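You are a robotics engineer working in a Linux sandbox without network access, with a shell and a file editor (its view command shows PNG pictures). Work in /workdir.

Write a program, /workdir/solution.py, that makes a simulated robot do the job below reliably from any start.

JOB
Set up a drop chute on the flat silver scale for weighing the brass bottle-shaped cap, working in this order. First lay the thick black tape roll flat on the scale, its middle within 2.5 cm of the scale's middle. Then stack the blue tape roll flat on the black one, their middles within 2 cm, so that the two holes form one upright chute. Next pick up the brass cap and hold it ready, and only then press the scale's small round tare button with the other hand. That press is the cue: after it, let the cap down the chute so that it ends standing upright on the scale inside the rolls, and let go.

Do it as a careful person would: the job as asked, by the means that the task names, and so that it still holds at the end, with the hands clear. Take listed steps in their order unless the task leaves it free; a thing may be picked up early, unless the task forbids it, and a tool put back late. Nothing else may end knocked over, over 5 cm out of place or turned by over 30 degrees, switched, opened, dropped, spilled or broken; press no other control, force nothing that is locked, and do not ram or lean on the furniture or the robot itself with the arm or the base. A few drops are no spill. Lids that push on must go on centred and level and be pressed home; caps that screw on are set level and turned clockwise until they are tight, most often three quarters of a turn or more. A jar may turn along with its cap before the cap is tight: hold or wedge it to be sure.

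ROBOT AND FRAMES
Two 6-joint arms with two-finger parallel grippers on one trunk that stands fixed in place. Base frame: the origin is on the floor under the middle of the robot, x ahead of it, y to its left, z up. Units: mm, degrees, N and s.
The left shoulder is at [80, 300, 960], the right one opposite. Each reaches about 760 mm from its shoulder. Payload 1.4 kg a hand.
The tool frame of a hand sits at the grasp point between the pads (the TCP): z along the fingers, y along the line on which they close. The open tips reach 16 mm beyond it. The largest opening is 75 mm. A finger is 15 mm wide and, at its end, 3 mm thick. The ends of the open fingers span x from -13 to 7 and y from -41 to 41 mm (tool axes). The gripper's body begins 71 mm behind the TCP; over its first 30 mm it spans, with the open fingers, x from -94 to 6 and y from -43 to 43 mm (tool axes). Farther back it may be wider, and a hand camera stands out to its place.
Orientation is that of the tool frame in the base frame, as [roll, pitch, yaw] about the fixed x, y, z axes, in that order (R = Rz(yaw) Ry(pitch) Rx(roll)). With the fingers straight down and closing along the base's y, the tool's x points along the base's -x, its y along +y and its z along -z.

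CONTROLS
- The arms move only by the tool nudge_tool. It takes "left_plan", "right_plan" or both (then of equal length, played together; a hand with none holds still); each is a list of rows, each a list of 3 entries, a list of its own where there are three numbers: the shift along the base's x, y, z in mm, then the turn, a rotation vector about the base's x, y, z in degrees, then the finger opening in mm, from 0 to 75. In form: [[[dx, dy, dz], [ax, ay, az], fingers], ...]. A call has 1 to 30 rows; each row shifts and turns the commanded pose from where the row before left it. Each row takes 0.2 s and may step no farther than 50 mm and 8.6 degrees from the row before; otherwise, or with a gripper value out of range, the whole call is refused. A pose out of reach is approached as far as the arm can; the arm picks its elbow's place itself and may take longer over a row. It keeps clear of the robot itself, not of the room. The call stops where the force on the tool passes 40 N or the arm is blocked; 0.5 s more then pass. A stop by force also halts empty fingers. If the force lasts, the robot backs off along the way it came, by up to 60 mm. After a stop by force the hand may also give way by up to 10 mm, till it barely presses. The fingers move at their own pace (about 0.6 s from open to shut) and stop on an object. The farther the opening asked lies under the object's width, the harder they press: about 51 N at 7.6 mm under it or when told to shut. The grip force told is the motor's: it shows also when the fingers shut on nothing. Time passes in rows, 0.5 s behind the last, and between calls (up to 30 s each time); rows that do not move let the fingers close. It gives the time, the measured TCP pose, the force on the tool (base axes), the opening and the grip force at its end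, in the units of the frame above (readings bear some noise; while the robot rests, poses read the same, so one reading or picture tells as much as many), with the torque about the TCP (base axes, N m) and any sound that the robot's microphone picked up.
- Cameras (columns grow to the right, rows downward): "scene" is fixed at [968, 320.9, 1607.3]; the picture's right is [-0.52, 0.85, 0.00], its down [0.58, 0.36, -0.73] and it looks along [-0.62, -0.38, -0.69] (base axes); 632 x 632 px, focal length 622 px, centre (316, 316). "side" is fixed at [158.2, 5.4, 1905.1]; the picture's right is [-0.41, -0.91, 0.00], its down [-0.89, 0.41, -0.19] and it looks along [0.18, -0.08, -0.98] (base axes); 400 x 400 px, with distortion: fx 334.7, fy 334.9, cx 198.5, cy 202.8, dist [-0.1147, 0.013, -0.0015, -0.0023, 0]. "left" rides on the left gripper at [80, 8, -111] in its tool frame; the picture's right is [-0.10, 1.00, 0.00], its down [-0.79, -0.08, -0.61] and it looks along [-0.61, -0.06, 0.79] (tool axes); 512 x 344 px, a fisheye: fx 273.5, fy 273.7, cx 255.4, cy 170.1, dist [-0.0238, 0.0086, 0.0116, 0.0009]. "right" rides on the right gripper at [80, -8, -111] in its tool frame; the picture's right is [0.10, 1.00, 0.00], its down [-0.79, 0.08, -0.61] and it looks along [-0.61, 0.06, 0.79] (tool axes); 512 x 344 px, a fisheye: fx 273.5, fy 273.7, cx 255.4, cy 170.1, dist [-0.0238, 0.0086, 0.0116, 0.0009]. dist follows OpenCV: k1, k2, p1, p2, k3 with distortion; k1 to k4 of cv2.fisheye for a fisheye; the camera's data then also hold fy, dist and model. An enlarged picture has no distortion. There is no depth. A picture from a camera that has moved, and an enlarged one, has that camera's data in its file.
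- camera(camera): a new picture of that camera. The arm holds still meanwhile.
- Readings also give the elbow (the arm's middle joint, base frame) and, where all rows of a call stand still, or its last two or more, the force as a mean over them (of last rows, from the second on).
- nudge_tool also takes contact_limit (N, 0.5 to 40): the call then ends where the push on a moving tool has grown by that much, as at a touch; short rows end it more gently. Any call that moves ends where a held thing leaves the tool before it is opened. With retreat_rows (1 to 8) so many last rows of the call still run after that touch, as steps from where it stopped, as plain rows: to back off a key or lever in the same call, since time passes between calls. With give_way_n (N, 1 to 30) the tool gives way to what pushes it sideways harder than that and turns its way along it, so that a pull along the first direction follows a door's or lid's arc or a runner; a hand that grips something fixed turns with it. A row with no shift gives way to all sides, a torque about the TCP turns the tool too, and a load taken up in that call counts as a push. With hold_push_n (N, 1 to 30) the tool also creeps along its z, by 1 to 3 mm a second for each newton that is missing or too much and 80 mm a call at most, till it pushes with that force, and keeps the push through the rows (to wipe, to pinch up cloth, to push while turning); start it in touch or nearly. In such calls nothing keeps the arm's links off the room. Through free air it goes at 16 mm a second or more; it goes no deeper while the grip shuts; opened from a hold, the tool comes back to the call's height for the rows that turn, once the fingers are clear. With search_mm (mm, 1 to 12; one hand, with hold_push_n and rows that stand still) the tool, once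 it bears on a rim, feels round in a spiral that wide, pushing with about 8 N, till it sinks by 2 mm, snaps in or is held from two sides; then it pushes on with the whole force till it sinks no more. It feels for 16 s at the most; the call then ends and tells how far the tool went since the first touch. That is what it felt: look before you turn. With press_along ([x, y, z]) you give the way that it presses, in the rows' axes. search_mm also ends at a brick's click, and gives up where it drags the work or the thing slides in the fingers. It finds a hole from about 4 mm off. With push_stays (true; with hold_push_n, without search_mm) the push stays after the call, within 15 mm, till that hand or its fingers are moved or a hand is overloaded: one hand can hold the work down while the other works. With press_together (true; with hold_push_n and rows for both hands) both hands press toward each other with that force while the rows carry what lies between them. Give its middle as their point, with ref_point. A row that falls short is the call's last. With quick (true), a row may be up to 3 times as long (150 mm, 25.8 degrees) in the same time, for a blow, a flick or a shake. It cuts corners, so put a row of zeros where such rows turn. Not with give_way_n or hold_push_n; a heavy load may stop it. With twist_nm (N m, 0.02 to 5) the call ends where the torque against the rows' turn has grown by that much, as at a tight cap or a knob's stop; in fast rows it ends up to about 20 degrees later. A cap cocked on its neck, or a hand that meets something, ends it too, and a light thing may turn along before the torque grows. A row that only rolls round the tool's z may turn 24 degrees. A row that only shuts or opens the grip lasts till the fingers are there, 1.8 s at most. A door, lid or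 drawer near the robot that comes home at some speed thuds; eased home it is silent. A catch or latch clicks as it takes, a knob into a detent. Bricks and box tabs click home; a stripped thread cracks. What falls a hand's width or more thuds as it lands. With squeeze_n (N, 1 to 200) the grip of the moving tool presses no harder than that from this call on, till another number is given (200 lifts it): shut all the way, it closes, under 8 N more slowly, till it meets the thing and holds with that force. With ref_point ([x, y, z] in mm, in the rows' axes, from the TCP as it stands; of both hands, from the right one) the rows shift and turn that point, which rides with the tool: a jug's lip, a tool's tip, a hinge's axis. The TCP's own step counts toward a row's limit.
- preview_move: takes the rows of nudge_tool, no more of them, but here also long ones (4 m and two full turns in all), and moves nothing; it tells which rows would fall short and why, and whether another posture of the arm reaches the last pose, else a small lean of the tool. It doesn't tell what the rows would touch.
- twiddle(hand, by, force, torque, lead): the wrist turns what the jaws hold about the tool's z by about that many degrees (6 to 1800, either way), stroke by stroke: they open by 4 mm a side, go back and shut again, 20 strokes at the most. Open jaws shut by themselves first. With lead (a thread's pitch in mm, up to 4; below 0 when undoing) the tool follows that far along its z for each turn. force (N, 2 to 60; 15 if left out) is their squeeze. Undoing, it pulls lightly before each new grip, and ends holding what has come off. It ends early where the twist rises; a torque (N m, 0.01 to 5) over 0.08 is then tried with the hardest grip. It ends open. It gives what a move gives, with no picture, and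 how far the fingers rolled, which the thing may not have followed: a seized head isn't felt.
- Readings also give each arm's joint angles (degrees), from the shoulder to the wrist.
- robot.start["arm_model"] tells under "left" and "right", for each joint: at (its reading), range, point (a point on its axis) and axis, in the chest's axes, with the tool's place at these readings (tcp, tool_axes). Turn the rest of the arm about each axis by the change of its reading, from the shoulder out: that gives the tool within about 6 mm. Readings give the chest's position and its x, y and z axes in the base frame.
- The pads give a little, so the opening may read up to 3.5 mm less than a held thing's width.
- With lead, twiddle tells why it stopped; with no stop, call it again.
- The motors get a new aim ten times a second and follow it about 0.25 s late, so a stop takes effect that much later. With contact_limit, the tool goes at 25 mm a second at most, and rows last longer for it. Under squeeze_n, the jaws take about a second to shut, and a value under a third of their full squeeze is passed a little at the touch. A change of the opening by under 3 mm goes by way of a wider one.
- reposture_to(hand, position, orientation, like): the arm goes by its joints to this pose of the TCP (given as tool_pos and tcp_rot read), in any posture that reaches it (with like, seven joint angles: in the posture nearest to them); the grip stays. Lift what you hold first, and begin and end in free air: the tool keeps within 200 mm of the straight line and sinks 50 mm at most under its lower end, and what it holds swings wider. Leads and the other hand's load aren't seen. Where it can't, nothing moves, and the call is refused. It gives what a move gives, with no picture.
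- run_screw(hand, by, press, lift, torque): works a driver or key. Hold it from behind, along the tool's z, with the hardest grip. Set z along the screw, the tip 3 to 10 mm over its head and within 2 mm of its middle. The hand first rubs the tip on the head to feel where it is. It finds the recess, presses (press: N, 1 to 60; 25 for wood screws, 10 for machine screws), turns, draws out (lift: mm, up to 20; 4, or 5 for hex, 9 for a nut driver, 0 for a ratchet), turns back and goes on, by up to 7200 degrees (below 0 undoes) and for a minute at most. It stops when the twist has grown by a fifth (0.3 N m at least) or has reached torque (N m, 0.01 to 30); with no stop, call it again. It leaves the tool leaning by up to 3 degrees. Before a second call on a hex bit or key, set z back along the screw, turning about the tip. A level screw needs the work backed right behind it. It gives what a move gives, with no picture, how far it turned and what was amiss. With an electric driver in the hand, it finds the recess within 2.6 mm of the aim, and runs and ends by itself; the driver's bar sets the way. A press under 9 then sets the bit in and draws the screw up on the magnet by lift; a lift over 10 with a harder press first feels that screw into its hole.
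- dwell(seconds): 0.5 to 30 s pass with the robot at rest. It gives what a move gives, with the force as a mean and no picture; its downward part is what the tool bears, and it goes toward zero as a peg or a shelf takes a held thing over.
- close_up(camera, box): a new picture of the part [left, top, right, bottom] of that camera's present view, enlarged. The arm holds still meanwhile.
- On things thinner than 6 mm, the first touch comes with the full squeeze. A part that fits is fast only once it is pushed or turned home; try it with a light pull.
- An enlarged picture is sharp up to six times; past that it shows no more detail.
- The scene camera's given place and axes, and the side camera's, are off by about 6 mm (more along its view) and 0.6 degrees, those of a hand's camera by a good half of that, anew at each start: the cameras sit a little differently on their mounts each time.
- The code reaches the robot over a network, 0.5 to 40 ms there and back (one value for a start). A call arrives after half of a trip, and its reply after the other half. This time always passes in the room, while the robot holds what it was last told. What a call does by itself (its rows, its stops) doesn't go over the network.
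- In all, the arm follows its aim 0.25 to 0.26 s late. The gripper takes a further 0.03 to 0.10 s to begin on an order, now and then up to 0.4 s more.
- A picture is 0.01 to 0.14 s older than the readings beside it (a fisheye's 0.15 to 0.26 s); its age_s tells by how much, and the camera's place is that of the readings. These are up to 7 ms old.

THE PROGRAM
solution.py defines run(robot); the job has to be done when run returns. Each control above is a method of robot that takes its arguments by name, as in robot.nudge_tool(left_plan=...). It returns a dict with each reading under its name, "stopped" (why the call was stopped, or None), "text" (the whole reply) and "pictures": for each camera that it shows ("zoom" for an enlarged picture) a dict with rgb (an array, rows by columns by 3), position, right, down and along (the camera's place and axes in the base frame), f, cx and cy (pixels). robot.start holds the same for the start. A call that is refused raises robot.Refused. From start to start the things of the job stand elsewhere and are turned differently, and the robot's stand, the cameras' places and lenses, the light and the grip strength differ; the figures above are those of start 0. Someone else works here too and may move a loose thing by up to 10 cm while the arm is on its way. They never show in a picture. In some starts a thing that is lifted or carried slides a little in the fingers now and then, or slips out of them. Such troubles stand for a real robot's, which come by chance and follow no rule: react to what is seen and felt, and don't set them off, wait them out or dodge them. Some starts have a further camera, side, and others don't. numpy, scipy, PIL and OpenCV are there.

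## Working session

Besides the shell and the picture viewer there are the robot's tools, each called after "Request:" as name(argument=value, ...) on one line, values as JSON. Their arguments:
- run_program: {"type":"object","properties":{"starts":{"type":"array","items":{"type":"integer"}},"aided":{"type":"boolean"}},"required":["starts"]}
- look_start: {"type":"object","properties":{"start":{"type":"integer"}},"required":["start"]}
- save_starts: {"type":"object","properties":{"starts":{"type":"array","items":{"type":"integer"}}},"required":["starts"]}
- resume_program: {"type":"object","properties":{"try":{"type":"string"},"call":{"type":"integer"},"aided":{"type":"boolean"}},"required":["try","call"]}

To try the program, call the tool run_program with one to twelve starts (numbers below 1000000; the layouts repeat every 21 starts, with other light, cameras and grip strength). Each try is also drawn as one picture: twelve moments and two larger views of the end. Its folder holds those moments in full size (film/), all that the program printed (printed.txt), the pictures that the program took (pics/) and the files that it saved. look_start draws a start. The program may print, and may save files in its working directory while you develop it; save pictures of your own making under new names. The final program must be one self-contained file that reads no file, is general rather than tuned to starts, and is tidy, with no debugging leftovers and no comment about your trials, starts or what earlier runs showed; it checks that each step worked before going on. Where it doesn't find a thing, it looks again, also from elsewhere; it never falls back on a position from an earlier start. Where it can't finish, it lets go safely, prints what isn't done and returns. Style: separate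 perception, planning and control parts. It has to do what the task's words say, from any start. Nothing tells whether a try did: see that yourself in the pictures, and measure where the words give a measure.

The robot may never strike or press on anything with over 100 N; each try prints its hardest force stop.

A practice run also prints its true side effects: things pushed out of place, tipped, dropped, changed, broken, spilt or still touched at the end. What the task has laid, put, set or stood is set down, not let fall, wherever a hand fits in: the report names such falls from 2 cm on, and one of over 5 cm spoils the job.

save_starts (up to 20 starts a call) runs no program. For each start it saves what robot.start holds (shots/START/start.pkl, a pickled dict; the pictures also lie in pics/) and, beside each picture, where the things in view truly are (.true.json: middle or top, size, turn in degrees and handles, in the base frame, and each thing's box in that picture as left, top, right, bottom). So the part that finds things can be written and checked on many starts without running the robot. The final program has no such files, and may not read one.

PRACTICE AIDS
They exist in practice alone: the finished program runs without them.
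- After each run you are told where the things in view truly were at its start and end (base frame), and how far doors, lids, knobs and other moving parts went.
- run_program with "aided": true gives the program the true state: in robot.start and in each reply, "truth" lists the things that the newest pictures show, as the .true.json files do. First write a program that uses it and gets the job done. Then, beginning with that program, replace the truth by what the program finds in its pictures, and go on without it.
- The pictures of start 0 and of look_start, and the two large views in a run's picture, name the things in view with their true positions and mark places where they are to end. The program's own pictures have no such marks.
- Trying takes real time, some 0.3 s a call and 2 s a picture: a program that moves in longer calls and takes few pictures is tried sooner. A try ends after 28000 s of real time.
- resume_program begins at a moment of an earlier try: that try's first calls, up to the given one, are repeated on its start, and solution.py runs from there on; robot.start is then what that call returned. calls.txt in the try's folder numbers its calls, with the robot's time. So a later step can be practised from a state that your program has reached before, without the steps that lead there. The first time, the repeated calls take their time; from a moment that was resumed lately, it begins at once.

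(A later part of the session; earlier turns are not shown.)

Request:
run_program(starts=[78,79,80,81,82,83,84,85,86,87,88,89])

```text
start 78: the program ran to its end; ended at 291 s after 187 calls; force stops 0; side effects: none; picture: runs/039_start78/film.png
truly, at the start (base frame, mm): duct tape middle [518.0, 34.0, 924.0], turned 178.0 degrees; parts scale middle [491.0, -198.0, 909.0], turned -87.0 degrees; masking tape middle [556.0, -446.0, 912.0], turned -93.0 degrees; brass master cap middle [644.0, -37.0, 939.0], turned 90.0 degrees; parts scale tare button middle [408.0, -257.0, 919.0], slid to -0.0 (shut 0.0, open 2.0); count button middle [290.0, 640.0, 984.0], slid to -0.0 (shut 0.0, open 4.0); right start button middle [685.0, -305.0, 962.0], slid to -0.0 (shut 0.0, open 4.0); left start button middle [685.0, 205.0, 962.0], slid to -0.0 (shut 0.0, open 4.0)
truly, at the end (base frame, mm): duct tape middle [492.0, -198.0, 942.0], turned 139.0 degrees; parts scale middle [491.0, -198.0, 909.0], turned -87.0 degrees; masking tape middle [493.0, -196.0, 978.0], turned -68.0 degrees; brass master cap middle [495.0, -196.0, 957.0], turned 88.0 degrees; parts scale tare button middle [408.0, -257.0, 919.0], slid to -0.0 (shut 0.0, open 2.0); count button middle [290.0, 640.0, 984.0], slid to -0.0 (shut 0.0, open 4.0); ring lift switch middle [410.0, 640.0, 987.0], turned to 0.0 degrees (shut 0.0, open 60.0); red light switch middle [410.0, 740.0, 987.0], turned to 60.0 degrees (shut 0.0, open 60.0); right start button middle [685.0, -305.0, 962.0], slid to -0.0 (shut 0.0, open 4.0); left start button middle [685.0, 205.0, 962.0], slid to -0.0 (shut 0.0, open 4.0)
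truly, parts that move: parts scale tare button slides from 0 (shut) to 2 (open) mm: -0 at the start, -0 to 2 on the way, -0 at the end; count button slides from 0 (shut) to 4 (open) mm: -0 at the start, -0 to -0 on the way, -0 at the end; right start button slides from 0 (shut) to 4 (open) mm: -0 at the start, -0 to -0 on the way, -0 at the end; left start button slides from 0 (shut) to 4 (open) mm: -0 at the start, -0 to -0 on the way, -0 at the end; ring lift switch turns from 0 (shut) to 60 (open) degrees: 0 at the start, 0 to 0 on the way, 0 at the end; red light switch turns from 0 (shut) to 60 (open) degrees: 60 at the start, 60 to 60 on the way, 60 at the end; park button slides from 0 (shut) to 4 (open) mm: -0 at the start, -0 to -0 on the way, -0 at the end; load button slides from 0 (shut) to 4 (open) mm: -0 at the start, -0 to -0 on the way, -0 at the end
Setback: the black roll has moved.
Done: the cap stands upright in the chute on the tared scale.

start 79: the program ran to its end; ended at 252 s after 164 calls; force stops 0; side effects: none; picture: runs/039_start79/film.png
truly, at the start (base frame, mm): duct tape middle [610.0, 198.0, 924.0], turned 55.0 degrees; parts scale middle [482.0, -77.0, 909.0], turned -127.0 degrees; masking tape middle [452.0, -341.0, 912.0], turned -81.0 degrees; brass master cap middle [672.0, -7.0, 939.0], turned 104.0 degrees; parts scale tare button middle [380.0, -70.0, 919.0], slid to -0.0 (shut 0.0, open 2.0); count button middle [290.0, 490.0, 984.0], slid to -0.0 (shut 0.0, open 4.0); ring lift switch middle [410.0, 490.0, 987.0], turned to 0.0 degrees (shut 0.0, open 60.0); park button middle [290.0, 560.0, 984.0], slid to -0.0 (shut 0.0, open 4.0); red light switch middle [410.0, 590.0, 987.0], turned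 to 60.0 degrees (shut 0.0, open 60.0); load button middle [290.0, 630.0, 984.0], slid to -0.0 (shut 0.0, open 4.0); right start button middle [685.0, -455.0, 962.0], slid to -0.0 (shut 0.0, open 4.0); lane dial middle [290.0, 726.0, 986.0], turned to 0.0 degrees (shut 0.0, open 150.0)
truly, at the end (base frame, mm): duct tape middle [483.0, -78.0, 942.0], turned 23.0 degrees; parts scale middle [482.0, -77.0, 909.0], turned -127.0 degrees; masking tape middle [483.0, -77.0, 978.0], turned -48.0 degrees; brass master cap middle [484.0, -78.0, 957.0], turned 88.0 degrees; parts scale tare button middle [380.0, -70.0, 919.0], slid to -0.0 (shut 0.0, open 2.0); count button middle [290.0, 490.0, 984.0], slid to -0.0 (shut 0.0, open 4.0); ring lift switch middle [410.0, 490.0, 987.0], turned to 0.0 degrees (shut 0.0, open 60.0); park button middle [290.0, 560.0, 984.0], slid to -0.0 (shut 0.0, open 4.0); red light switch middle [410.0, 590.0, 987.0], turned to 60.0 degrees (shut 0.0, open 60.0); load button middle [290.0, 630.0, 984.0], slid to -0.0 (shut 0.0, open 4.0); air pressure knob middle [410.0, 700.0, 986.0], turned to 180.0 degrees (shut 0.0, open 270.0); lane dial middle [290.0, 726.0, 986.0], turned to 0.0 degrees (shut 0.0, open 150.0); right start button middle [685.0, -455.0, 962.0], slid to -0.0 (shut 0.0, open 4.0)
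truly, parts that move: parts scale tare button slides from 0 (shut) to 2 (open) mm: -0 at the start, -0 to 2 on the way, -0 at the end; count button slides from 0 (shut) to 4 (open) mm: -0 at the start, -0 to -0 on the way, -0 at the end; ring lift switch turns from 0 (shut) to 60 (open) degrees: 0 at the start, 0 to 0 on the way, 0 at the end; park button slides from 0 (shut) to 4 (open) mm: -0 at the start, -0 to -0 on the way, -0 at the end; red light switch turns from 0 (shut) to 60 (open) degrees: 60 at the start, 60 to 60 on the way, 60 at the end; load button slides from 0 (shut) to 4 (open) mm: -0 at the start, -0 to -0 on the way, -0 at the end; right start button slides from 0 (shut) to 4 (open) mm: -0 at the start, -0 to -0 on the way, -0 at the end; lane dial turns from 0 (shut) to 150 (open) degrees: 0 at the start, 0 to 0 on the way, 0 at the end
Done: the cap stands upright in the chute on the tared scale.

start 80: the program ran to its end; ended at 234 s after 156 calls; force stops 0; side effects: none; picture: runs/039_start80/film.png
truly, at the start (base frame, mm): duct tape middle [379.0, 234.0, 924.0], turned -97.0 degrees; parts scale middle [464.0, -12.0, 909.0], turned -87.0 degrees; masking tape middle [503.0, -316.0, 912.0], turned 180.0 degrees; brass master cap middle [682.0, 45.0, 939.0], turned 145.0 degrees; parts scale tare button middle [381.0, -71.0, 919.0], slid to -0.0 (shut 0.0, open 2.0); gauge plunger middle [395.0, -690.0, 1152.0], slid to -0.0 (shut 0.0, open 32.0); left start button middle [635.0, 305.0, 962.0], slid to -0.0 (shut 0.0, open 4.0); ring lift switch middle [360.0, 740.0, 987.0], turned to 0.0 degrees (shut 0.0, open 60.0); count button middle [240.0, 740.0, 984.0], slid to -0.0 (shut 0.0, open 4.0); pocket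 tray middle [668.0, -410.0, 915.0], turned -93.0 degrees
truly, at the end (base frame, mm): duct tape middle [463.0, -12.0, 942.0], turned -118.0 degrees; parts scale middle [464.0, -12.0, 909.0], turned -87.0 degrees; masking tape middle [464.0, -9.0, 978.0], turned -146.0 degrees; brass master cap middle [464.0, -11.0, 957.0], turned 136.0 degrees; parts scale tare button middle [381.0, -71.0, 919.0], slid to -0.0 (shut 0.0, open 2.0); gauge plunger middle [395.0, -690.0, 1152.0], slid to -0.0 (shut 0.0, open 32.0); left start button middle [635.0, 305.0, 962.0], slid to -0.0 (shut 0.0, open 4.0); right start button middle [635.0, -205.0, 962.0], slid to -0.0 (shut 0.0, open 4.0); count button middle [240.0, 740.0, 984.0], slid to -0.0 (shut 0.0, open 4.0); ring lift switch middle [360.0, 740.0, 987.0], turned to 0.0 degrees (shut 0.0, open 60.0); pocket tray middle [668.0, -410.0, 915.0], turned -93.0 degrees
truly, parts that move: parts scale tare button slides from 0 (shut) to 2 (open) mm: -0 at the start, -0 to 2 on the way, -0 at the end; gauge plunger slides from 0 (shut) to 32 (open) mm: -0 at the start, -0 to -0 on the way, -0 at the end; left start button slides from 0 (shut) to 4 (open) mm: -0 at the start, -0 to -0 on the way, -0 at the end; ring lift switch turns from 0 (shut) to 60 (open) degrees: 0 at the start, 0 to 0 on the way, 0 at the end; count button slides from 0 (shut) to 4 (open) mm: -0 at the start, -0 to -0 on the way, -0 at the end; right start button slides from 0 (shut) to 4 (open) mm: -0 at the start, -0 to -0 on the way, -0 at the end
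Done: the cap stands upright in the chute on the tared scale.

start 81: the program ran to its end; ended at 250 s after 160 calls; force stops 0; side effects: none; picture: runs/039_start81/film.png
truly, at the start (base frame, mm): duct tape middle [555.0, 302.0, 924.0], turned 126.0 degrees; parts scale middle [574.0, 51.0, 909.0], turned -29.0 degrees; masking tape middle [471.0, -310.0, 912.0], turned -159.0 degrees; brass master cap middle [769.0, 211.0, 939.0], turned 18.0 degrees; parts scale tare button middle [580.0, -51.0, 919.0], slid to -0.0 (shut 0.0, open 2.0); right start button middle [685.0, -255.0, 962.0], slid to -0.0 (shut 0.0, open 4.0); left start button middle [685.0, 255.0, 962.0], slid to -0.0 (shut 0.0, open 4.0); count button middle [290.0, 690.0, 984.0], slid to -0.0 (shut 0.0, open 4.0); ring lift switch middle [410.0, 690.0, 987.0], turned to 0.0 degrees (shut 0.0, open 60.0); pocket tray middle [718.0, -460.0, 915.0], turned -93.0 degrees
truly, at the end (base frame, mm): duct tape middle [576.0, 50.0, 942.0], turned 96.0 degrees; parts scale middle [574.0, 51.0, 909.0], turned -29.0 degrees; masking tape middle [576.0, 50.0, 978.0], turned -125.0 degrees; brass master cap middle [576.0, 49.0, 957.0], turned -8.0 degrees; parts scale tare button middle [580.0, -51.0, 919.0], slid to -0.0 (shut 0.0, open 2.0); count button middle [290.0, 690.0, 984.0], slid to -0.0 (shut 0.0, open 4.0); ring lift switch middle [410.0, 690.0, 987.0], turned to 0.0 degrees (shut 0.0, open 60.0); gauge plunger middle [445.0, -740.0, 1152.0], slid to -0.0 (shut 0.0, open 32.0); park button middle [290.0, 760.0, 984.0], slid to -0.0 (shut 0.0, open 4.0); right start button middle [685.0, -255.0, 962.0], slid to -0.0 (shut 0.0, open 4.0); left start button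 middle [685.0, 255.0, 962.0], slid to -0.0 (shut 0.0, open 4.0)
truly, parts that move: parts scale tare button slides from 0 (shut) to 2 (open) mm: -0 at the start, -0 to 2 on the way, -0 at the end; right start button slides from 0 (shut) to 4 (open) mm: -0 at the start, -0 to -0 on the way, -0 at the end; left start button slides from 0 (shut) to 4 (open) mm: -0 at the start, -0 to -0 on the way, -0 at the end; count button slides from 0 (shut) to 4 (open) mm: -0 at the start, -0 to -0 on the way, -0 at the end; ring lift switch turns from 0 (shut) to 60 (open) degrees: 0 at the start, 0 to 0 on the way, 0 at the end; park button slides from 0 (shut) to 4 (open) mm: -0 at the start, -0 to -0 on the way, -0 at the end; gauge plunger slides from 0 (shut) to 32 (open) mm: -0 at the start, -0 to -0 on the way, -0 at the end
Done: the cap stands upright in the chute on the tared scale.

start 82: the program ran to its end; ended at 234 s after 158 calls; force stops 0; side effects: none; picture: runs/039_start82/film.png
truly, at the start (base frame, mm): duct tape middle [404.0, 456.0, 924.0], turned 15.0 degrees; parts scale middle [485.0, 163.0, 909.0], turned -89.0 degrees; masking tape middle [422.0, -55.0, 912.0], turned -109.0 degrees; brass master cap middle [583.0, 364.0, 939.0], turned -90.0 degrees; parts scale tare button middle [399.0, 107.0, 919.0], slid to -0.0 (shut 0.0, open 2.0); count button middle [240.0, 690.0, 984.0], slid to -0.0 (shut 0.0, open 4.0); ring lift switch middle [360.0, 690.0, 987.0], turned to 0.0 degrees (shut 0.0, open 60.0); park button middle [240.0, 760.0, 984.0], slid to -0.0 (shut 0.0, open 4.0); gauge plunger middle [395.0, -740.0, 1152.0], slid to -0.0 (shut 0.0, open 32.0); red light switch middle [360.0, 790.0, 987.0],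 turned to 60.0 degrees (shut 0.0, open 60.0); load button middle [240.0, 830.0, 984.0], slid to -0.0 (shut 0.0, open 4.0); left start button middle [635.0, 255.0, 962.0], slid to -0.0 (shut 0.0, open 4.0)
truly, at the end (base frame, mm): duct tape middle [490.0, 162.0, 942.0], turned -30.0 degrees; parts scale middle [485.0, 163.0, 909.0], turned -90.0 degrees; masking tape middle [487.0, 164.0, 978.0], turned -85.0 degrees; brass master cap middle [487.0, 161.0, 957.0], turned -112.0 degrees; parts scale tare button middle [399.0, 107.0, 919.0], slid to -0.0 (shut 0.0, open 2.0); count button middle [240.0, 690.0, 984.0], slid to -0.0 (shut 0.0, open 4.0); ring lift switch middle [360.0, 690.0, 987.0], turned to 0.0 degrees (shut 0.0, open 60.0); left start button middle [635.0, 255.0, 962.0], slid to -0.0 (shut 0.0, open 4.0); right start button middle [635.0, -255.0, 962.0], slid to -0.0 (shut 0.0, open 4.0); park button middle [240.0, 760.0, 984.0], slid to -0.0 (shut 0.0, open 4.0); pocket tray middle [668.0, -460.0, 915.0], turned -93.0 degrees
truly, parts that move: parts scale tare button slides from 0 (shut) to 2 (open) mm: -0 at the start, -0 to 2 on the way, -0 at the end; count button slides from 0 (shut) to 4 (open) mm: -0 at the start, -0 to -0 on the way, -0 at the end; ring lift switch turns from 0 (shut) to 60 (open) degrees: 0 at the start, 0 to 0 on the way, 0 at the end; park button slides from 0 (shut) to 4 (open) mm: -0 at the start, -0 to -0 on the way, -0 at the end; gauge plunger slides from 0 (shut) to 32 (open) mm: -0 at the start, -0 to -0 on the way, -0 at the end; red light switch turns from 0 (shut) to 60 (open) degrees: 60 at the start, 60 to 60 on the way, 60 at the end; load button slides from 0 (shut) to 4 (open) mm: -0 at the start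, -0 to -0 on the way, -0 at the end; left start button slides from 0 (shut) to 4 (open) mm: -0 at the start, -0 to -0 on the way, -0 at the end
Done: the cap stands upright in the chute on the tared scale.

start 83: the program ran to its end; ended at 235 s after 162 calls; force stops 0; side effects: none; picture: runs/039_start83/film.png
truly, at the start (base frame, mm): duct tape middle [433.0, 179.0, 924.0], turned 147.0 degrees; parts scale middle [465.0, -53.0, 909.0], turned -92.0 degrees; masking tape middle [502.0, -227.0, 912.0], turned 175.0 degrees; brass master cap middle [650.0, 94.0, 939.0], turned -101.0 degrees; parts scale tare button middle [377.0, -106.0, 919.0], slid to -0.0 (shut 0.0, open 2.0); gauge plunger middle [395.0, -590.0, 1152.0], slid to -0.0 (shut 0.0, open 32.0); left start button middle [635.0, 405.0, 962.0], slid to -0.0 (shut 0.0, open 4.0)
truly, at the end (base frame, mm): duct tape middle [467.0, -54.0, 942.0], turned 130.0 degrees; parts scale middle [465.0, -53.0, 909.0], turned -92.0 degrees; masking tape middle [466.0, -51.0, 978.0], turned -167.0 degrees; brass master cap middle [467.0, -55.0, 957.0], turned -123.0 degrees; parts scale tare button middle [378.0, -106.0, 919.0], slid to -0.0 (shut 0.0, open 2.0); gauge plunger middle [395.0, -590.0, 1152.0], slid to -0.0 (shut 0.0, open 32.0); left start button middle [635.0, 405.0, 962.0], slid to -0.0 (shut 0.0, open 4.0); pocket tray middle [668.0, -310.0, 915.0], turned -93.0 degrees; right start button middle [635.0, -105.0, 962.0], slid to -0.0 (shut 0.0, open 4.0)
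truly, parts that move: parts scale tare button slides from 0 (shut) to 2 (open) mm: -0 at the start, -0 to 2 on the way, -0 at the end; gauge plunger slides from 0 (shut) to 32 (open) mm: -0 at the start, -0 to -0 on the way, -0 at the end; left start button slides from 0 (shut) to 4 (open) mm: -0 at the start, -0 to -0 on the way, -0 at the end; right start button slides from 0 (shut) to 4 (open) mm: -0 at the start, -0 to -0 on the way, -0 at the end
Done: the cap stands upright in the chute on the tared scale.

start 84: the program ran to its end; ended at 246 s after 158 calls; force stops 0; side effects: none; picture: runs/039_start84/film.png
truly, at the start (base frame, mm): duct tape middle [405.0, 224.0, 924.0], turned 127.0 degrees; parts scale middle [464.0, -65.0, 909.0], turned 155.0 degrees; masking tape middle [500.0, -328.0, 912.0], turned 108.0 degrees; brass master cap middle [636.0, 132.0, 939.0], turned -125.0 degrees; parts scale tare button middle [450.0, 36.0, 919.0], slid to -0.0 (shut 0.0, open 2.0); left start button middle [635.0, 205.0, 962.0], slid to -0.0 (shut 0.0, open 4.0); ring lift switch middle [360.0, 640.0, 987.0], turned to 0.0 degrees (shut 0.0, open 60.0); gauge plunger middle [395.0, -790.0, 1152.0], slid to -0.0 (shut 0.0, open 32.0); right start button middle [635.0, -305.0, 962.0], slid to -0.0 (shut 0.0, open 4.0)
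truly, at the end (base frame, mm): duct tape middle [463.0, -66.0, 942.0], turned 96.0 degrees; parts scale middle [464.0, -65.0, 909.0], turned 155.0 degrees; masking tape middle [464.0, -65.0, 978.0], turned 140.0 degrees; brass master cap middle [465.0, -68.0, 957.0], turned -150.0 degrees; parts scale tare button middle [450.0, 36.0, 919.0], slid to -0.0 (shut 0.0, open 2.0); ring lift switch middle [360.0, 640.0, 987.0], turned to 0.0 degrees (shut 0.0, open 60.0); right start button middle [635.0, -305.0, 962.0], slid to -0.0 (shut 0.0, open 4.0); left start button middle [635.0, 205.0, 962.0], slid to -0.0 (shut 0.0, open 4.0); red light switch middle [360.0, 740.0, 987.0], turned to 60.0 degrees (shut 0.0, open 60.0); pocket tray middle [668.0, -510.0, 915.0], turned -93.0 degrees; gauge plunger middle [395.0, -790.0, 1152.0], slid to -0.0 (shut 0.0, open 32.0)
truly, parts that move: parts scale tare button slides from 0 (shut) to 2 (open) mm: -0 at the start, -0 to 2 on the way, -0 at the end; left start button slides from 0 (shut) to 4 (open) mm: -0 at the start, -0 to -0 on the way, -0 at the end; ring lift switch turns from 0 (shut) to 60 (open) degrees: 0 at the start, 0 to 0 on the way, 0 at the end; gauge plunger slides from 0 (shut) to 32 (open) mm: -0 at the start, -0 to -0 on the way, -0 at the end; right start button slides from 0 (shut) to 4 (open) mm: -0 at the start, -0 to -0 on the way, -0 at the end; red light switch turns from 0 (shut) to 60 (open) degrees: 60 at the start, 60 to 60 on the way, 60 at the end
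Done: the cap stands upright in the chute on the tared scale.

start 85: the program ran to its end; ended at 234 s after 161 calls; force stops 0; side effects: none; picture: runs/039_start85/film.png
truly, at the start (base frame, mm): duct tape middle [551.0, 209.0, 924.0], turned -71.0 degrees; parts scale middle [520.0, 29.0, 909.0], turned -90.0 degrees; masking tape middle [525.0, -161.0, 912.0], turned 85.0 degrees; brass master cap middle [672.0, 138.0, 939.0], turned -89.0 degrees; parts scale tare button middle [434.0, -26.0, 919.0], slid to -0.0 (shut 0.0, open 2.0); pocket tray middle [718.0, -260.0, 915.0], turned -93.0 degrees; left start button middle [685.0, 455.0, 962.0], slid to -0.0 (shut 0.0, open 4.0)
truly, at the end (base frame, mm): duct tape middle [519.0, 28.0, 942.0], turned -93.0 degrees; parts scale middle [520.0, 29.0, 909.0], turned -90.0 degrees; masking tape middle [521.0, 30.0, 978.0], turned 102.0 degrees; brass master cap middle [524.0, 26.0, 957.0], turned -105.0 degrees; parts scale tare button middle [434.0, -26.0, 919.0], slid to -0.0 (shut 0.0, open 2.0); gauge plunger middle [445.0, -540.0, 1152.0], slid to -0.0 (shut 0.0, open 32.0); left start button middle [685.0, 455.0, 962.0], slid to -0.0 (shut 0.0, open 4.0)
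truly, parts that move: parts scale tare button slides from 0 (shut) to 2 (open) mm: -0 at the start, -0 to 2 on the way, -0 at the end; left start button slides from 0 (shut) to 4 (open) mm: -0 at the start, -0 to -0 on the way, -0 at the end; gauge plunger slides from 0 (shut) to 32 (open) mm: -0 at the start, -0 to -0 on the way, -0 at the end; right start button slides from 0 (shut) to 4 (open) mm: -0 at the start, -0 to -0 on the way, -0 at the end
Done: the cap stands upright in the chute on the tared scale.

start 86: the program ran to its end; ended at 241 s after 162 calls; force stops 0; side effects: none; picture: runs/039_start86/film.png
truly, at the start (base frame, mm): duct tape middle [453.0, 164.0, 924.0], turned 94.0 degrees; parts scale middle [518.0, -100.0, 909.0], turned -82.0 degrees; masking tape middle [516.0, -300.0, 912.0], turned -94.0 degrees; brass master cap middle [655.0, 129.0, 939.0], turned -138.0 degrees; parts scale tare button middle [440.0, -166.0, 919.0], slid to -0.0 (shut 0.0, open 2.0); left start button middle [685.0, 255.0, 962.0], slid to -0.0 (shut 0.0, open 4.0); right start button middle [685.0, -255.0, 962.0], slid to -0.0 (shut 0.0, open 4.0); count button middle [290.0, 690.0, 984.0], slid to -0.0 (shut 0.0, open 4.0); ring lift switch middle [410.0, 690.0, 987.0], turned to 0.0 degrees (shut 0.0, open 60.0); pocket tray middle [718.0, -460.0, 915.0], turned -93.0 degrees
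truly, at the end (base frame, mm): duct tape middle [519.0, -103.0, 942.0], turned 76.0 degrees; parts scale middle [518.0, -100.0, 909.0], turned -82.0 degrees; masking tape middle [518.0, -101.0, 978.0], turned -74.0 degrees; brass master cap middle [519.0, -103.0, 957.0], turned -164.0 degrees; parts scale tare button middle [440.0, -166.0, 919.0], slid to -0.0 (shut 0.0, open 2.0); count button middle [290.0, 690.0, 984.0], slid to -0.0 (shut 0.0, open 4.0); ring lift switch middle [410.0, 690.0, 987.0], turned to 0.0 degrees (shut 0.0, open 60.0); park button middle [290.0, 760.0, 984.0], slid to -0.0 (shut 0.0, open 4.0); gauge plunger middle [445.0, -740.0, 1152.0], slid to -0.0 (shut 0.0, open 32.0); right start button middle [685.0, -255.0, 962.0], slid to -0.0 (shut 0.0, open 4.0); left start button middle [685.0, 255.0, 962.0], slid to -0.0 (shut 0.0, open 4.0)
truly, parts that move: parts scale tare button slides from 0 (shut) to 2 (open) mm: -0 at the start, -0 to 2 on the way, -0 at the end; left start button slides from 0 (shut) to 4 (open) mm: -0 at the start, -0 to -0 on the way, -0 at the end; right start button slides from 0 (shut) to 4 (open) mm: -0 at the start, -0 to -0 on the way, -0 at the end; count button slides from 0 (shut) to 4 (open) mm: -0 at the start, -0 to -0 on the way, -0 at the end; ring lift switch turns from 0 (shut) to 60 (open) degrees: 0 at the start, 0 to 0 on the way, 0 at the end; park button slides from 0 (shut) to 4 (open) mm: -0 at the start, -0 to -0 on the way, -0 at the end; gauge plunger slides from 0 (shut) to 32 (open) mm: -0 at the start, -0 to -0 on the way, -0 at the end
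Done: the cap stands upright in the chute on the tared scale.

start 87: the program ran to its end; ended at 271 s after 180 calls; force stops 0; side effects: none; picture: runs/039_start87/film.png
truly, at the start (base frame, mm): duct tape middle [522.0, 449.0, 924.0], turned 103.0 degrees; parts scale middle [487.0, 117.0, 909.0], turned 175.0 degrees; masking tape middle [473.0, -150.0, 912.0], turned 175.0 degrees; brass master cap middle [533.0, 298.0, 939.0], turned -80.0 degrees; parts scale tare button middle [440.0, 208.0, 919.0], slid to -0.0 (shut 0.0, open 2.0); count button middle [290.0, 690.0, 984.0], slid to -0.0 (shut 0.0, open 4.0); park button middle [290.0, 760.0, 984.0], slid to -0.0 (shut 0.0, open 4.0); ring lift switch middle [410.0, 690.0, 987.0], turned to 0.0 degrees (shut 0.0, open 60.0); load button middle [290.0, 830.0, 984.0], slid to -0.0 (shut 0.0, open 4.0); red light switch middle [410.0, 790.0, 987.0], turned to 60.0 degrees (shut 0.0, open 60.0); right start button middle [685.0, -255.0, 962.0], slid to -0.0 (shut 0.0, open 4.0); lane dial middle [290.0, 926.0, 986.0], turned to 0.0 degrees (shut 0.0, open 150.0); pocket tray middle [718.0, -460.0, 915.0], turned -93.0 degrees; air pressure knob middle [410.0, 900.0, 986.0], turned to 180.0 degrees (shut 0.0, open 270.0)
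truly, at the end (base frame, mm): duct tape middle [489.0, 116.0, 942.0], turned 65.0 degrees; parts scale middle [487.0, 117.0, 909.0], turned 175.0 degrees; masking tape middle [491.0, 115.0, 978.0], turned -171.0 degrees; brass master cap middle [488.0, 116.0, 957.0], turned -102.0 degrees; parts scale tare button middle [440.0, 208.0, 919.0], slid to -0.0 (shut 0.0, open 2.0); count button middle [290.0, 690.0, 984.0], slid to -0.0 (shut 0.0, open 4.0); ring lift switch middle [410.0, 690.0, 987.0], turned to 0.0 degrees (shut 0.0, open 60.0); park button middle [290.0, 760.0, 984.0], slid to -0.0 (shut 0.0, open 4.0); gauge plunger middle [445.0, -740.0, 1152.0], slid to -0.0 (shut 0.0, open 32.0); left start button middle [685.0, 255.0, 962.0], slid to -0.0 (shut 0.0, open 4.0); right start button middle [685.0, -255.0, 962.0], slid to -0.0 (shut 0.0, open 4.0)
truly, parts that move: parts scale tare button slides from 0 (shut) to 2 (open) mm: -0 at the start, -0 to 2 on the way, -0 at the end; count button slides from 0 (shut) to 4 (open) mm: -0 at the start, -0 to -0 on the way, -0 at the end; park button slides from 0 (shut) to 4 (open) mm: -0 at the start, -0 to -0 on the way, -0 at the end; ring lift switch turns from 0 (shut) to 60 (open) degrees: 0 at the start, 0 to 0 on the way, 0 at the end; load button slides from 0 (shut) to 4 (open) mm: -0 at the start, -0 to -0 on the way, -0 at the end; red light switch turns from 0 (shut) to 60 (open) degrees: 60 at the start, 60 to 60 on the way, 60 at the end; right start button slides from 0 (shut) to 4 (open) mm: -0 at the start, -0 to -0 on the way, -0 at the end; lane dial turns from 0 (shut) to 150 (open) degrees: 0 at the start, 0 to 0 on the way, 0 at the end
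Done: the cap stands upright in the chute on the tared scale.

start 88: the program ran to its end; ended at 322 s after 210 calls; force stops 0; side effects: none; picture: runs/039_start88/film.png
truly, at the start (base frame, mm): duct tape middle [427.0, 258.0, 924.0], turned -176.0 degrees; parts scale middle [529.0, -50.0, 909.0], turned -90.0 degrees; masking tape middle [511.0, -257.0, 912.0], turned -122.0 degrees; brass master cap middle [618.0, 110.0, 939.0], turned -40.0 degrees; parts scale tare button middle [443.0, -105.0, 919.0], slid to -0.0 (shut 0.0, open 2.0); right start button middle [685.0, -255.0, 962.0], slid to -0.0 (shut 0.0, open 4.0); left start button middle [685.0, 255.0, 962.0], slid to -0.0 (shut 0.0, open 4.0); pocket tray middle [718.0, -460.0, 915.0], turned -93.0 degrees
truly, at the end (base frame, mm): duct tape middle [528.0, -51.0, 942.0], turned 149.0 degrees; parts scale middle [529.0, -50.0, 909.0], turned -90.0 degrees; masking tape middle [529.0, -50.0, 978.0], turned -99.0 degrees; brass master cap middle [527.0, -52.0, 957.0], turned -54.0 degrees; parts scale tare button middle [443.0, -105.0, 919.0], slid to -0.0 (shut 0.0, open 2.0); ring lift switch middle [410.0, 690.0, 987.0], turned to 0.0 degrees (shut 0.0, open 60.0); gauge plunger middle [445.0, -740.0, 1152.0], slid to -0.0 (shut 0.0, open 32.0); left start button middle [685.0, 255.0, 962.0], slid to -0.0 (shut 0.0, open 4.0); right start button middle [685.0, -255.0, 962.0], slid to -0.0 (shut 0.0, open 4.0)
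truly, parts that move: parts scale tare button slides from 0 (shut) to 2 (open) mm: -0 at the start, -0 to 2 on the way, -0 at the end; right start button slides from 0 (shut) to 4 (open) mm: -0 at the start, -0 to -0 on the way, -0 at the end; left start button slides from 0 (shut) to 4 (open) mm: -0 at the start, -0 to -0 on the way, -0 at the end; ring lift switch turns from 0 (shut) to 60 (open) degrees: 0 at the start, 0 to 0 on the way, 0 at the end; gauge plunger slides from 0 (shut) to 32 (open) mm: -0 at the start, -0 to -0 on the way, -0 at the end; count button slides from 0 (shut) to 4 (open) mm: -0 at the start, -0 to -0 on the way, -0 at the end; red light switch turns from 0 (shut) to 60 (open) degrees: 60 at the start, 60 to 60 on the way, 60 at the end
Setback: the black roll has moved.
Setback: the blue roll has slipped out of the fingers.
The robot reports: stopped in row 1 (right hand): the held thing left the tool; the commanded pose is now the measured one.
Setback: a move of the right hand was stopped.
Done: the cap stands upright in the chute on the tared scale.

start 89: the program ran to its end; ended at 240 s after 164 calls; force stops 0; side effects: none; picture: runs/039_start89/film.png
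truly, at the start (base frame, mm): duct tape middle [449.0, 191.0, 924.0], turned 155.0 degrees; parts scale middle [499.0, 12.0, 909.0], turned -88.0 degrees; masking tape middle [436.0, -211.0, 912.0], turned 71.0 degrees; brass master cap middle [695.0, 118.0, 939.0], turned -144.0 degrees; parts scale tare button middle [415.0, -46.0, 919.0], slid to -0.0 (shut 0.0, open 2.0); gauge plunger middle [445.0, -540.0, 1152.0], slid to -0.0 (shut 0.0, open 32.0); pocket tray middle [718.0, -260.0, 915.0], turned -93.0 degrees; left start button middle [685.0, 455.0, 962.0], slid to -0.0 (shut 0.0, open 4.0)
truly, at the end (base frame, mm): duct tape middle [499.0, 11.0, 942.0], turned 143.0 degrees; parts scale middle [499.0, 12.0, 909.0], turned -88.0 degrees; masking tape middle [499.0, 12.0, 978.0], turned 83.0 degrees; brass master cap middle [500.0, 9.0, 957.0], turned -162.0 degrees; parts scale tare button middle [415.0, -46.0, 919.0], slid to -0.0 (shut 0.0, open 2.0); gauge plunger middle [445.0, -540.0, 1152.0], slid to -0.0 (shut 0.0, open 32.0); left start button middle [685.0, 455.0, 962.0], slid to -0.0 (shut 0.0, open 4.0)
truly, parts that move: parts scale tare button slides from 0 (shut) to 2 (open) mm: -0 at the start, -0 to 2 on the way, -0 at the end; gauge plunger slides from 0 (shut) to 32 (open) mm: -0 at the start, -0 to -0 on the way, -0 at the end; left start button slides from 0 (shut) to 4 (open) mm: -0 at the start, -0 to -0 on the way, -0 at the end; right start button slides from 0 (shut) to 4 (open) mm: -0 at the start, -0 to -0 on the way, -0 at the end
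Done: the cap stands upright in the chute on the tared scale.
```

View /workdir/runs/039_start88/film.png

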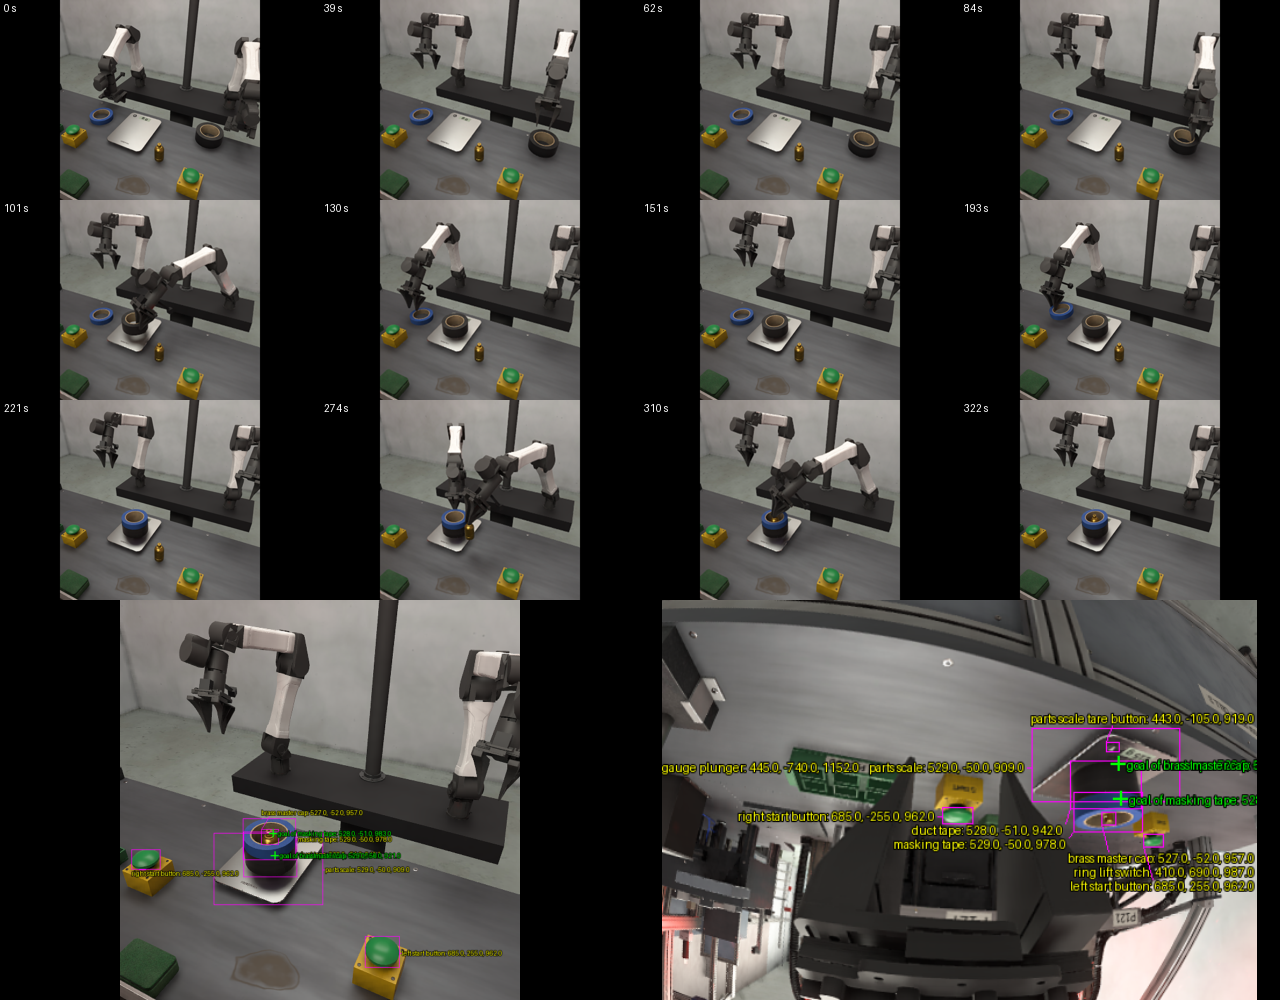

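```bash
cd /workdir && ls runs/039_start88 && sed -n 70,100p runs/039_start88/calls.txt | cut -c1-200
```

```text
calls.txt
film
film.png
pics
printed.txt
solution.py
70 117.9 s nudge_tool
71 117.9 s camera
72 120.0 s nudge_tool
73 123.4 s nudge_tool
74 123.4 s camera
75 124.6 s dwell
76 124.6 s camera
77 126.7 s nudge_tool
78 128.4 s nudge_tool
79 130.0 s nudge_tool
80 130.0 s camera
81 131.2 s dwell
82 131.2 s camera
83 133.3 s nudge_tool
84 135.0 s nudge_tool
85 136.6 s nudge_tool
86 137.6 s dwell
87 137.6 s camera
88 139.1 s nudge_tool
89 141.2 s nudge_tool
90 143.0 s nudge_tool
91 143.7 s nudge_tool
92 146.4 s nudge_tool
93 149.8 s nudge_tool
94 151.1 s nudge_tool
95 151.1 s camera
96 151.1 s camera
97 152.1 s dwell
98 152.1 s camera
99 153.1 s dwell
100 153.1 s camera
```

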